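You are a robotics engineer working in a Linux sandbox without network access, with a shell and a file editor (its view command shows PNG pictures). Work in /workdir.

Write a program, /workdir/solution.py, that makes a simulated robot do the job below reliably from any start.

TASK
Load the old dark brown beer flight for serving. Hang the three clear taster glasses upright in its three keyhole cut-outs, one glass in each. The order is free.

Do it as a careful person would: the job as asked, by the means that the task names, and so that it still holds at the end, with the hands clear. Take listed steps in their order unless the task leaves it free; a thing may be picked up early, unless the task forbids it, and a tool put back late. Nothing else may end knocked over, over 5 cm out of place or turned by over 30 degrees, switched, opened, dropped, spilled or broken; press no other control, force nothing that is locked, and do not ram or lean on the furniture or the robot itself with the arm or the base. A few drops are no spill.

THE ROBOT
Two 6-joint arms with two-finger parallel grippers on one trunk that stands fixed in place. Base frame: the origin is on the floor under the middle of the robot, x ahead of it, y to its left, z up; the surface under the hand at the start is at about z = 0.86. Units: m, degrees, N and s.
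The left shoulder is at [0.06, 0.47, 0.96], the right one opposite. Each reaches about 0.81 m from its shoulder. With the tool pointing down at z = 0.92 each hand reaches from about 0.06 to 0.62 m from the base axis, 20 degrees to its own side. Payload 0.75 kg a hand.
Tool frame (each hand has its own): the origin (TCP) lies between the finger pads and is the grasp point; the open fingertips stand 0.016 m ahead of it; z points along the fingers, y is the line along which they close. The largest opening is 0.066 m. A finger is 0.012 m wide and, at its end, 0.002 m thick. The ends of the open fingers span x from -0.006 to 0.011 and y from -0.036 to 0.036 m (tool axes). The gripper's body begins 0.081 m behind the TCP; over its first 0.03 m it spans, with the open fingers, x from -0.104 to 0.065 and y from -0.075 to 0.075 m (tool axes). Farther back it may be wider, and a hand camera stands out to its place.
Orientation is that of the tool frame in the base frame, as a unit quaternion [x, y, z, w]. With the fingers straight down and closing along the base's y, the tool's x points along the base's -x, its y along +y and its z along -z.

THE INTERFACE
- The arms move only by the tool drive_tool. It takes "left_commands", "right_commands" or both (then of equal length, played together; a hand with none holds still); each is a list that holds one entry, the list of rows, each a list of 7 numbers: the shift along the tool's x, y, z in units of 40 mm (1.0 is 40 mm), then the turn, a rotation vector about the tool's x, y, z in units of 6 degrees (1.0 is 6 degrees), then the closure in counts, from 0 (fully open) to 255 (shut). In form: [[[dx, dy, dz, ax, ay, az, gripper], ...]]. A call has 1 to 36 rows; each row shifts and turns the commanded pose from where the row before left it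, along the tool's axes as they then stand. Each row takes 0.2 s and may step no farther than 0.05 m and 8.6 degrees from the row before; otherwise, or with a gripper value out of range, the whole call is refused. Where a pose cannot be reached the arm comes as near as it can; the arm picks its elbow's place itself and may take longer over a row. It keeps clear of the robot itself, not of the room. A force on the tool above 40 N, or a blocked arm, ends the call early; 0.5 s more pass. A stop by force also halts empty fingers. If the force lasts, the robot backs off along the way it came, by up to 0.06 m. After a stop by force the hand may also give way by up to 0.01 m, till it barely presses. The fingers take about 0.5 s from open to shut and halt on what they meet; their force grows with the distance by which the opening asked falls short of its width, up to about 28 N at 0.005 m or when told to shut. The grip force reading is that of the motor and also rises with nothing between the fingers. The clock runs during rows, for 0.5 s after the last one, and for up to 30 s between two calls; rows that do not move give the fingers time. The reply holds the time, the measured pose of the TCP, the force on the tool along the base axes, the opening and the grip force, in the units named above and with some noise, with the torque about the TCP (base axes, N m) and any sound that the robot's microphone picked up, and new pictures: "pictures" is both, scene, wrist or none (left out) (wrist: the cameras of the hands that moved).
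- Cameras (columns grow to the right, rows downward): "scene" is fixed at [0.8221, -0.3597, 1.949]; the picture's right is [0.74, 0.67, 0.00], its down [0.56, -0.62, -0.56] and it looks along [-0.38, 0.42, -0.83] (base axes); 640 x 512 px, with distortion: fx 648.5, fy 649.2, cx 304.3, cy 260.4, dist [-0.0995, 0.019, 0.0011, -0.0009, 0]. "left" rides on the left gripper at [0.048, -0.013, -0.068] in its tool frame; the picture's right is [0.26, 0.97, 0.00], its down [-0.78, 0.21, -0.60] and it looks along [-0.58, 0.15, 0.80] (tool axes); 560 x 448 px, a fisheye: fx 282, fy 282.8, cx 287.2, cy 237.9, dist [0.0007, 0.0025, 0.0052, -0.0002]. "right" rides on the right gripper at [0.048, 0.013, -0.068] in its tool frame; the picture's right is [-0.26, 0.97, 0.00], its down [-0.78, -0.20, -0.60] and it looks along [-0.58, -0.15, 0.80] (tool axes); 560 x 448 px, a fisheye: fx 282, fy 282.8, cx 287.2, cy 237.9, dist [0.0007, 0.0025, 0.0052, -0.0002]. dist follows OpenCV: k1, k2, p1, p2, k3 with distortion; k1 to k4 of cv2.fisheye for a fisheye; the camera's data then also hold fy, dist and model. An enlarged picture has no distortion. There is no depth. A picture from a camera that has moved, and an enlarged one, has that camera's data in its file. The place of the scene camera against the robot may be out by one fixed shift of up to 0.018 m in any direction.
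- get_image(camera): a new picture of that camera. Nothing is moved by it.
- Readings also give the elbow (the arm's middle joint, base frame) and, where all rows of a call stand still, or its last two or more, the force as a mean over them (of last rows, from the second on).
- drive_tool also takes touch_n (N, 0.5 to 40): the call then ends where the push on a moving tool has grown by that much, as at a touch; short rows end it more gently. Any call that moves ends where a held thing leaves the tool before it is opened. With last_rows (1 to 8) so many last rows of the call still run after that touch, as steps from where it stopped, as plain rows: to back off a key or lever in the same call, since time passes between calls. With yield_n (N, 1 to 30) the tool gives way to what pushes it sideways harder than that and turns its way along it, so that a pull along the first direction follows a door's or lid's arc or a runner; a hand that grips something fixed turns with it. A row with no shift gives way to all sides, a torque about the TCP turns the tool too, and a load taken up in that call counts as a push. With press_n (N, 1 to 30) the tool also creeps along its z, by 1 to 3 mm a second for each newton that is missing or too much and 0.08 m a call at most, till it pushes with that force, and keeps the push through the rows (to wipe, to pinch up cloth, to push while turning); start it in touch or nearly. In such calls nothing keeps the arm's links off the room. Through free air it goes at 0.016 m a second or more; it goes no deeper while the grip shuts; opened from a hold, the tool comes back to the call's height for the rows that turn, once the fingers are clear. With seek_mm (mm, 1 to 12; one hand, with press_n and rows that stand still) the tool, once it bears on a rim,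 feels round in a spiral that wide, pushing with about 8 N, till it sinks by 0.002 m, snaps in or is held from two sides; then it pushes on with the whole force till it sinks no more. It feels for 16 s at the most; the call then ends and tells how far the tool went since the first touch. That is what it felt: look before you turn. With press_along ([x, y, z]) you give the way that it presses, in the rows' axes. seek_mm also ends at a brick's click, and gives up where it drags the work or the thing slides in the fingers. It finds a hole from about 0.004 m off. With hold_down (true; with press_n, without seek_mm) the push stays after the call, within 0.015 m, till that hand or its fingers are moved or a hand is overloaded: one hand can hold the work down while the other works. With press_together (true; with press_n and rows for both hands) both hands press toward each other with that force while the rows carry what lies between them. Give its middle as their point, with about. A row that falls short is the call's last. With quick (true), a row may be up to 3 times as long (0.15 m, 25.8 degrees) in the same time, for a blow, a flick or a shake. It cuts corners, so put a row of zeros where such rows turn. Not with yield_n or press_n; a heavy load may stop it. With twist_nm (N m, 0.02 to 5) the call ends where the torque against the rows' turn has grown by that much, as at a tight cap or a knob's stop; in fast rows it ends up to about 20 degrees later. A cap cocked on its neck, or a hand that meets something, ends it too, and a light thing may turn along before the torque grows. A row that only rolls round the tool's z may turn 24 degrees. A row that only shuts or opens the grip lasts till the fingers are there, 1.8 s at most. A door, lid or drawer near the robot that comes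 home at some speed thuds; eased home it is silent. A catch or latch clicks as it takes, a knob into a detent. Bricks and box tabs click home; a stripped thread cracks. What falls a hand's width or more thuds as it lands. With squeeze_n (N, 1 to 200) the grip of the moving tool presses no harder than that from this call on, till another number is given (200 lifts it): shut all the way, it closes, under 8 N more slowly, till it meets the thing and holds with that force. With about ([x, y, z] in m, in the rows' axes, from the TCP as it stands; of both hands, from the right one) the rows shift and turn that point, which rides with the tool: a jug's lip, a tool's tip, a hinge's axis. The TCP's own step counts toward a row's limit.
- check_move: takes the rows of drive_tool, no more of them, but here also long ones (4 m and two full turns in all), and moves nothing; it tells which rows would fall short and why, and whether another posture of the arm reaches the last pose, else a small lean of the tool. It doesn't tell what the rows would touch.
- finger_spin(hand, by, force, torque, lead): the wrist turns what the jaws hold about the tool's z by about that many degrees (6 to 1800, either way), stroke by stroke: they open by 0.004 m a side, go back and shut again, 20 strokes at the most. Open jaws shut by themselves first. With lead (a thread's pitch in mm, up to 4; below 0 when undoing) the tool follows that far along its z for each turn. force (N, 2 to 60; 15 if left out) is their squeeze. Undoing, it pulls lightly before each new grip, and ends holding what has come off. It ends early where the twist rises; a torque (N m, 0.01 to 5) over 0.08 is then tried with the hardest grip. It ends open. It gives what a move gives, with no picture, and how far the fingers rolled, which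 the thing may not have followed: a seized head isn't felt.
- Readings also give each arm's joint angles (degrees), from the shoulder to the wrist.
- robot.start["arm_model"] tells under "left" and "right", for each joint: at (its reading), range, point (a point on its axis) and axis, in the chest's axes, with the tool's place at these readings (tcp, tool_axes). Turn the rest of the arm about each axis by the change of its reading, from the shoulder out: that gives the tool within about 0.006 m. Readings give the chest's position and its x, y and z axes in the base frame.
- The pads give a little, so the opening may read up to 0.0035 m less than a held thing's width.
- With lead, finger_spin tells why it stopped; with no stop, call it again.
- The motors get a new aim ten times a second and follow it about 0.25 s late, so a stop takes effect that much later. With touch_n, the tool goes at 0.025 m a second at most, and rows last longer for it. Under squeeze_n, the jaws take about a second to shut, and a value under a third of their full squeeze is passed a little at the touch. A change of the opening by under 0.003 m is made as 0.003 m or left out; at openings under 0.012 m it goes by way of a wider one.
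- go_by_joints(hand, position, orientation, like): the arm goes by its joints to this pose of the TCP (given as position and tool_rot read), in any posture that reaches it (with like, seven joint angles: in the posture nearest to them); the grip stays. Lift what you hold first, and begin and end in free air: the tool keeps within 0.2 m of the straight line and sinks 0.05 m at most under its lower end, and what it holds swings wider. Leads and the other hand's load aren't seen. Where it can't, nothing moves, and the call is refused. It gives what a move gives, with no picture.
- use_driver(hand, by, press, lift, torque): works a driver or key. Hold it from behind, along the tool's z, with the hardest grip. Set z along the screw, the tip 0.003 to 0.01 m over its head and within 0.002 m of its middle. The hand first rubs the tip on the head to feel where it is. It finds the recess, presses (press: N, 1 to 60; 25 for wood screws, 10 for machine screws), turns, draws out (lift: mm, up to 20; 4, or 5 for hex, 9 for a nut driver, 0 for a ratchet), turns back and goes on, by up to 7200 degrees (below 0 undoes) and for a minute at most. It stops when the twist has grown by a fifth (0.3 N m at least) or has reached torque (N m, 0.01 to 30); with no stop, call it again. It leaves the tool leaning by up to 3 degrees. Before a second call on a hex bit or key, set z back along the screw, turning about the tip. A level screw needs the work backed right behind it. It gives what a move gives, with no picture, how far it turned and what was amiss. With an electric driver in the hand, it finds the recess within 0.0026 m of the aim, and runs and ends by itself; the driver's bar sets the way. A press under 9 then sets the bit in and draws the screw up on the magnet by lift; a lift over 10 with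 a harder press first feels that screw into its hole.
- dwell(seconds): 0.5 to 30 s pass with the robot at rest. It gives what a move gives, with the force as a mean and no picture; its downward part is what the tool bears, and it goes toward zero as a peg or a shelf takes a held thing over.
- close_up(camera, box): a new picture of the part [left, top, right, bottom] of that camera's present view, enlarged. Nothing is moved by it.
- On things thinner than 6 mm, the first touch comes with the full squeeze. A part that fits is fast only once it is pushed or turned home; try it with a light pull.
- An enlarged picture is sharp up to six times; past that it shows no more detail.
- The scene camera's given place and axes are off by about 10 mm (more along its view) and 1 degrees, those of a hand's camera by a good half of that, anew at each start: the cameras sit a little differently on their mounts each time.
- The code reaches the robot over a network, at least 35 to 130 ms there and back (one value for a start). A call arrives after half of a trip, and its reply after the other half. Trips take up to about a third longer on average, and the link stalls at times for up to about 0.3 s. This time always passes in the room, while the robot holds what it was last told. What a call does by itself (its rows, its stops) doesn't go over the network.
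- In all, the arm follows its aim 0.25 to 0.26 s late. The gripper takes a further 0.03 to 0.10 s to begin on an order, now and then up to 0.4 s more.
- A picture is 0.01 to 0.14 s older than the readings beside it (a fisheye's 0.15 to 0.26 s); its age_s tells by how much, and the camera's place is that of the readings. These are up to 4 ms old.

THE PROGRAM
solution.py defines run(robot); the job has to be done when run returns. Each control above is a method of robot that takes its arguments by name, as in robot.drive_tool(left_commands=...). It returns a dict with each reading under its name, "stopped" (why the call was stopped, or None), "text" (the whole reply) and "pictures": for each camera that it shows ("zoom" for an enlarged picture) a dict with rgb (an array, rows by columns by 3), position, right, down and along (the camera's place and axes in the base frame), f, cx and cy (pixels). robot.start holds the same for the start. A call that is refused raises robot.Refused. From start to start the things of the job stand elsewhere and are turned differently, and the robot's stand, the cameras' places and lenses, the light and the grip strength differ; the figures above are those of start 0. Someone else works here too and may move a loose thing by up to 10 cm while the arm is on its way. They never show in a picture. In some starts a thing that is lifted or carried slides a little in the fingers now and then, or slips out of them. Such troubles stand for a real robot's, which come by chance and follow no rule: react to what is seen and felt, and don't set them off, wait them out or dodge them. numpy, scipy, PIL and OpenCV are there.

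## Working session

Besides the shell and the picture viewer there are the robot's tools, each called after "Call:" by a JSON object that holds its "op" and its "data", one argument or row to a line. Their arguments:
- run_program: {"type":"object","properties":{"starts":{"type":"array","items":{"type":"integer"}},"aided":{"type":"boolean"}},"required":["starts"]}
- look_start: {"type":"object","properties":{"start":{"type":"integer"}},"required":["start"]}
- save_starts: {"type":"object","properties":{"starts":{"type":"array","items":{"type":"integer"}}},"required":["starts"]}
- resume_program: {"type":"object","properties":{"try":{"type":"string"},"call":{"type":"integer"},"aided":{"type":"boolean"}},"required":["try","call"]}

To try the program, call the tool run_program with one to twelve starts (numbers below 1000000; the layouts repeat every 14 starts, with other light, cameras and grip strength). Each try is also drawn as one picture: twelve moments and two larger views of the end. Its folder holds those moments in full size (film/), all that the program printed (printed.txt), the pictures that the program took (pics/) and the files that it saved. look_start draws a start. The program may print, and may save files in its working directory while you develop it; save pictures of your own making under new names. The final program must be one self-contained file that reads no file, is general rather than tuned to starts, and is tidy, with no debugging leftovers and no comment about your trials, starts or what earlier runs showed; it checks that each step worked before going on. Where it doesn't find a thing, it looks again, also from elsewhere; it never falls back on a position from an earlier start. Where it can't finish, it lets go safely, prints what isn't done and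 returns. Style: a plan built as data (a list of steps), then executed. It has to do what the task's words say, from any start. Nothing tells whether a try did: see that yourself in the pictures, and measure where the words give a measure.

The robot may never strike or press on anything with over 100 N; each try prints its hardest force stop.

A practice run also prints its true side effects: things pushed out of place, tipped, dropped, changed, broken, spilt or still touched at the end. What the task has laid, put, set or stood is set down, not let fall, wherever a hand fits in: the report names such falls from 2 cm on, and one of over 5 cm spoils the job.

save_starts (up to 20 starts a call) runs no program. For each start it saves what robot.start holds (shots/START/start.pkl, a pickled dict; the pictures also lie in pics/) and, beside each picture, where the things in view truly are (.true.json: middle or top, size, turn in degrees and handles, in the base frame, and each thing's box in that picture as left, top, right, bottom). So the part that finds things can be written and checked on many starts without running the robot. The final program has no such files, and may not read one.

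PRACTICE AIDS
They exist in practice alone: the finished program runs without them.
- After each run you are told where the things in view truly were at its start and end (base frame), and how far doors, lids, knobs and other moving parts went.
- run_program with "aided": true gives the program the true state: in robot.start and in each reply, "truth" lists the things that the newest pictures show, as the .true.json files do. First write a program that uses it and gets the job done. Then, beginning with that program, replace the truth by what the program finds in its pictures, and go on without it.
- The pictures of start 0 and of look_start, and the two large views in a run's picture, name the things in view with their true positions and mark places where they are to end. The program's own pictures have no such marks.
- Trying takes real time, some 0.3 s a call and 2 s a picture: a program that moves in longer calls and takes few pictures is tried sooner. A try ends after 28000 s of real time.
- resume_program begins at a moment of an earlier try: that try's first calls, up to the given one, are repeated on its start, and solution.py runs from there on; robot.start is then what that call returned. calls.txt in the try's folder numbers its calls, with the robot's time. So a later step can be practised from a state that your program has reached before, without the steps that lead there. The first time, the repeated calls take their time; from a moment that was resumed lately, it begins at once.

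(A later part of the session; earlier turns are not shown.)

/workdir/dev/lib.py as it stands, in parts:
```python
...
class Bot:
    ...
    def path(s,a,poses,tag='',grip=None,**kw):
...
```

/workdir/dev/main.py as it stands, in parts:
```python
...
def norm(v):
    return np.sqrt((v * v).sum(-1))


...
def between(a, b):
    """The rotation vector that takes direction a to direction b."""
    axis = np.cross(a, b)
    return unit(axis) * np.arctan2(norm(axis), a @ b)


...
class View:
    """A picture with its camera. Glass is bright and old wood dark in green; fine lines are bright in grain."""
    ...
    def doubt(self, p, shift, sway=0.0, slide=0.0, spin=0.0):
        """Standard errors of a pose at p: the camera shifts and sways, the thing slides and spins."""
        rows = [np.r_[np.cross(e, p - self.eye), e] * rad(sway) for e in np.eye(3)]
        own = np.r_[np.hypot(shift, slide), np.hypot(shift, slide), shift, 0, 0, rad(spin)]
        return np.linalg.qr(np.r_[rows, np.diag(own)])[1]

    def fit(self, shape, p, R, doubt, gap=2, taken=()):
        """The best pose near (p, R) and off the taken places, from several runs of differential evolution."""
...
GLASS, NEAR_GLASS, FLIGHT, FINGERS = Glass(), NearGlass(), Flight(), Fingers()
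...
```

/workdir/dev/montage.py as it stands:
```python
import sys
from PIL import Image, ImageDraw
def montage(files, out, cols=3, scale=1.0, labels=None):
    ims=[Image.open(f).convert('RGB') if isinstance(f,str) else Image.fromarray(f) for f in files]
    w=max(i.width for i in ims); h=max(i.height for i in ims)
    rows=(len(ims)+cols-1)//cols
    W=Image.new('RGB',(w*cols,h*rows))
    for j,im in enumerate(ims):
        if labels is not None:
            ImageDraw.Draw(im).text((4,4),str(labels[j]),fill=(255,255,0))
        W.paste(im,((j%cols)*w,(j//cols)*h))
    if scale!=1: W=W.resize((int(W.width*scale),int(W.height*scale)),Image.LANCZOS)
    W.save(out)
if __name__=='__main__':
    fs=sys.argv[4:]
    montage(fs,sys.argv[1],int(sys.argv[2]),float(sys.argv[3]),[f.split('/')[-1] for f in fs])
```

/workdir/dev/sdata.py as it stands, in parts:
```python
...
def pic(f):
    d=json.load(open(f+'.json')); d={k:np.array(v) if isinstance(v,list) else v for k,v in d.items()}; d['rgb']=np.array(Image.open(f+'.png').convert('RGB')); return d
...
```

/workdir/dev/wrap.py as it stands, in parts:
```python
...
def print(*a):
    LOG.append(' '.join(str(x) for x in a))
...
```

View /workdir/runs/046_start3018/film.png

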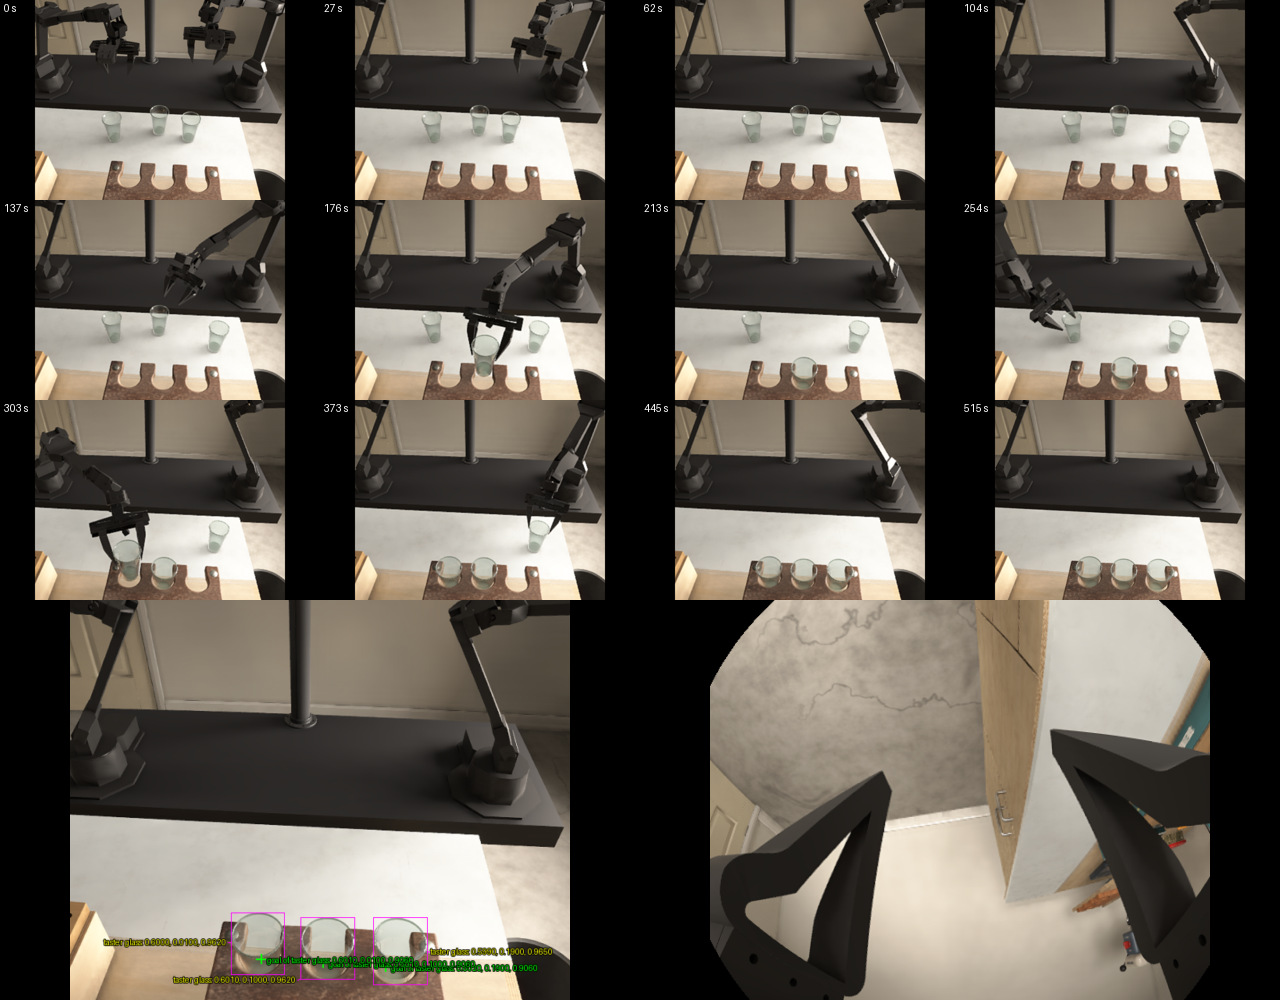

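```bash
cd /workdir; cat > dev/endlean.py <<'E'
import sys; sys.path.insert(0,'/workdir/dev')
from sdata import *
import main as M, os
FL={2:(.552,.05),3:(.602,.1),4:(.652,.05),5:(.602,.1),6:(.602,.05),7:(.602,.1),8:(.602,.1),9:(.602,.15),10:(.552,.1),11:(.602,.15),12:(.552,.05),13:(.602,.1)}
def one(k):
    fs=sorted(glob.glob(f'runs/046_start{k}/pics/*.png')); fs=[f for f in fs if 'left' in f or 'right' in f][-3:]; out=[]
    for hole,f in enumerate(fs):
        v=M.View(pic(f[:-4]),np.zeros(3)); p=np.r_[FL[k%14],M.BOARD]
        fl=v.fit(M.FLIGHT,p,M.LEVEL,v.doubt(p,0.008,3,0.012,1))
        seat=fl.p+fl.R@(0,M.FLIGHT.HOLES[hole],M.SEAT); g=v.fit(M.NEAR_GLASS,seat,fl.R,M.IN_KEYHOLE)
        out.append('%.1f (%.2f/%.2f)'%(np.degrees(M.norm(M.between(g.R[:,2],fl.R[:,2]))),fl.score,g.score))
    return k,out
from multiprocessing import Pool
for r in Pool(2).map(one,range(3012,3024)): print(r)
E
python dev/endlean.py; python dev/montage.py /tmp/m.png 3 0.8 runs/046_start3023/pics/145_right.png runs/046_start3023/pics/154_right.png runs/046_start3018/pics/243_left.png
```

```text
(3012, ['2.4 (0.57/0.50)', '2.0 (0.54/0.55)', '2.2 (0.55/0.52)'])
(3013, ['0.9 (0.59/0.60)', '2.2 (0.52/0.57)', '3.1 (0.56/0.54)'])
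(3014, ['1.5 (0.59/0.66)', '1.5 (0.55/0.66)', '1.1 (0.57/0.60)'])
(3015, ['2.0 (0.59/0.58)', '1.8 (0.55/0.56)', '2.2 (0.59/0.64)'])
(3016, ['1.6 (0.55/0.60)', '1.3 (0.51/0.48)', '0.3 (0.59/0.58)'])
(3017, ['17.7 (0.24/0.28)', '4.2 (0.40/0.32)', '1.5 (0.59/0.59)'])
(3018, ['0.4 (0.59/0.67)', '1.0 (0.54/0.53)', '0.8 (0.50/0.58)'])
(3019, ['3.0 (0.58/0.59)', '4.6 (0.54/0.53)', '1.3 (0.59/0.64)'])
(3020, ['3.2 (0.57/0.63)', '1.1 (0.60/0.71)', '1.3 (0.61/0.60)'])
(3021, ['1.0 (0.57/0.65)', '0.8 (0.58/0.66)', '0.9 (0.58/0.61)'])
(3022, ['2.6 (0.54/0.60)', '2.4 (0.49/0.49)', '0.9 (0.55/0.45)'])
(3023, ['0.3 (0.58/0.67)', '0.6 (0.55/0.61)', '1.3 (0.56/0.63)'])
```

View /tmp/m.png

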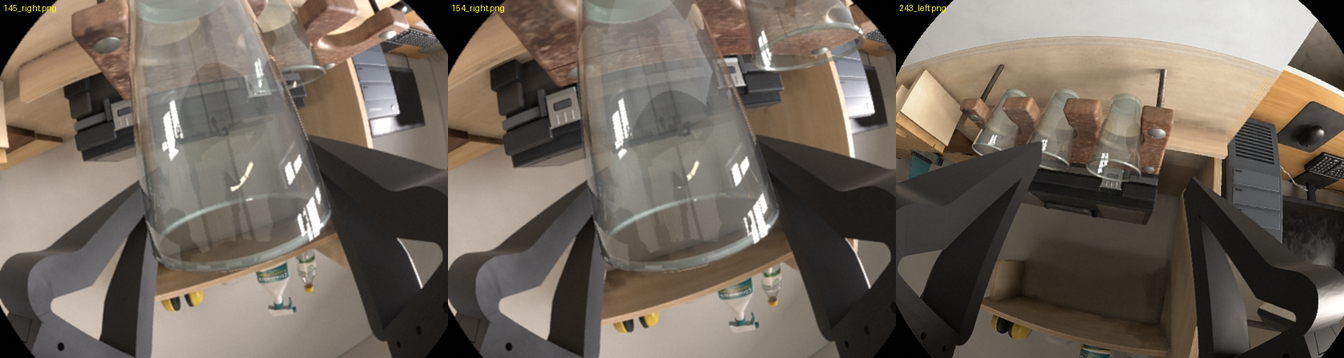

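```bash
cd /workdir; cat > dev/endlean2.py <<'E'
import sys; sys.path.insert(0,'/workdir/dev')
from sdata import *
import main as M
fs=[f for f in sorted(glob.glob('runs/046_start3017/pics/*.png')) if 'left' in f or 'right' in f]
print([f[-13:-4] for f in fs[-16:]])
for f in fs[-16:]:
    v=M.View(pic(f[:-4]),np.zeros(3))
    if v.eye[2]<1.07: continue
    p=np.r_[.602,.1,M.BOARD]; fl=v.fit(M.FLIGHT,p,M.LEVEL,v.doubt(p,0.008,3,0.012,1)); out=[]
    for hole in range(3):
        g=v.fit(M.NEAR_GLASS,fl.p+fl.R@(0,M.FLIGHT.HOLES[hole],M.SEAT),fl.R,M.IN_KEYHOLE)
        out.append('%.1f (%.2f)'%(np.degrees(M.norm(M.between(g.R[:,2],fl.R[:,2]))),g.score))
    print(f[-13:-4],'%.2f'%fl.score,out)
from montage import montage
montage([cv2.imread(f)[...,::-1].copy() for f in fs[-2:]],'/tmp/m.png',2,1.0,[f[-13:-4] for f in fs[-2:]])
E
python dev/endlean2.py; md5sum solution.py dev/main.py runs/046_start3017/solution.py; ls dev/KNOCK 2>&1; grep -n -i "start [0-9]\|trial\|debug\|TODO" solution.py
```

```text
['222_right', '/229_left', '/235_left', '241_right', '243_right', '245_right', '248_right', '250_right', '252_right', '254_right', '256_right', '259_right', '261_right', '263_right', '270_right', '273_right']
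/229_left 0.58 ['1.1 (0.65)', '1.5 (0.40)', '9.2 (0.41)']
/235_left 0.54 ['1.8 (0.51)', '0.7 (0.61)', '7.2 (0.34)']
241_right 0.59 ['9.9 (0.24)', '7.3 (0.27)', '6.8 (0.54)']
273_right 0.59 ['15.1 (0.26)', '3.1 (0.26)', '1.5 (0.59)']
a156c32a644d603dd99de9311254ec04  solution.py
a156c32a644d603dd99de9311254ec04  dev/main.py
a156c32a644d603dd99de9311254ec04  runs/046_start3017/solution.py
ls: cannot access 'dev/KNOCK': No such file or directory
```

View /tmp/m.png

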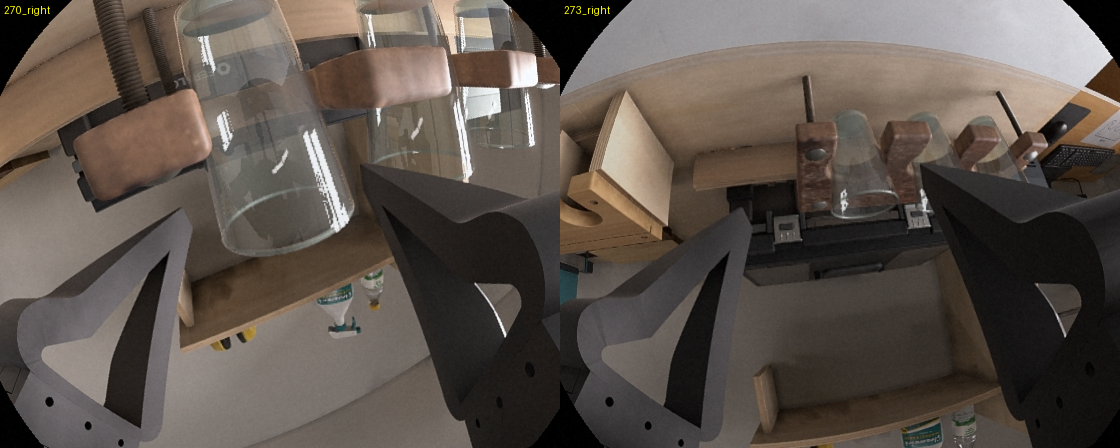

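```bash
cd /workdir; for d in runs/028_start20* runs/029_start20*; do grep -q "^Done" $d/printed.txt || { echo $d; sort $d/printed.txt | uniq -c | cut -c1-200; }; done; echo; cat runs/046_start30*/printed.txt | cut -c1-70 | sort | uniq -c
```

```text
runs/028_start2003
      3 Looking again, because no glass was found that an arm can bring to a free keyhole.
      1 Looking again, because something has been moved.
      4 Looking again, because the glass is not where it was.
      1 Not done: 1 of the three keyholes got no glass.
runs/029_start2021
      5 Looking again, because no glass was found that an arm can bring to a free keyhole.
      4 Looking again, because the glass is not where it was.
      1 Looking again, because the left arm was stopped: stopped in row 5 (left hand): the force on the tool passed its limit at 40 N (the readings are from after the stop); the commanded pose is now 
      1 Not done: 1 of the three keyholes got no glass.

     12 Done: a glass hangs in each of the three keyholes.
      1 Looking again, because the glass did not go down into its keyhole.
      3 Looking again, because the glass has slid in the fingers.
      4 Looking again, because the glass is not where it was.
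      1 Looking again, because the right arm was stopped: stopped in row 2 (ri
```

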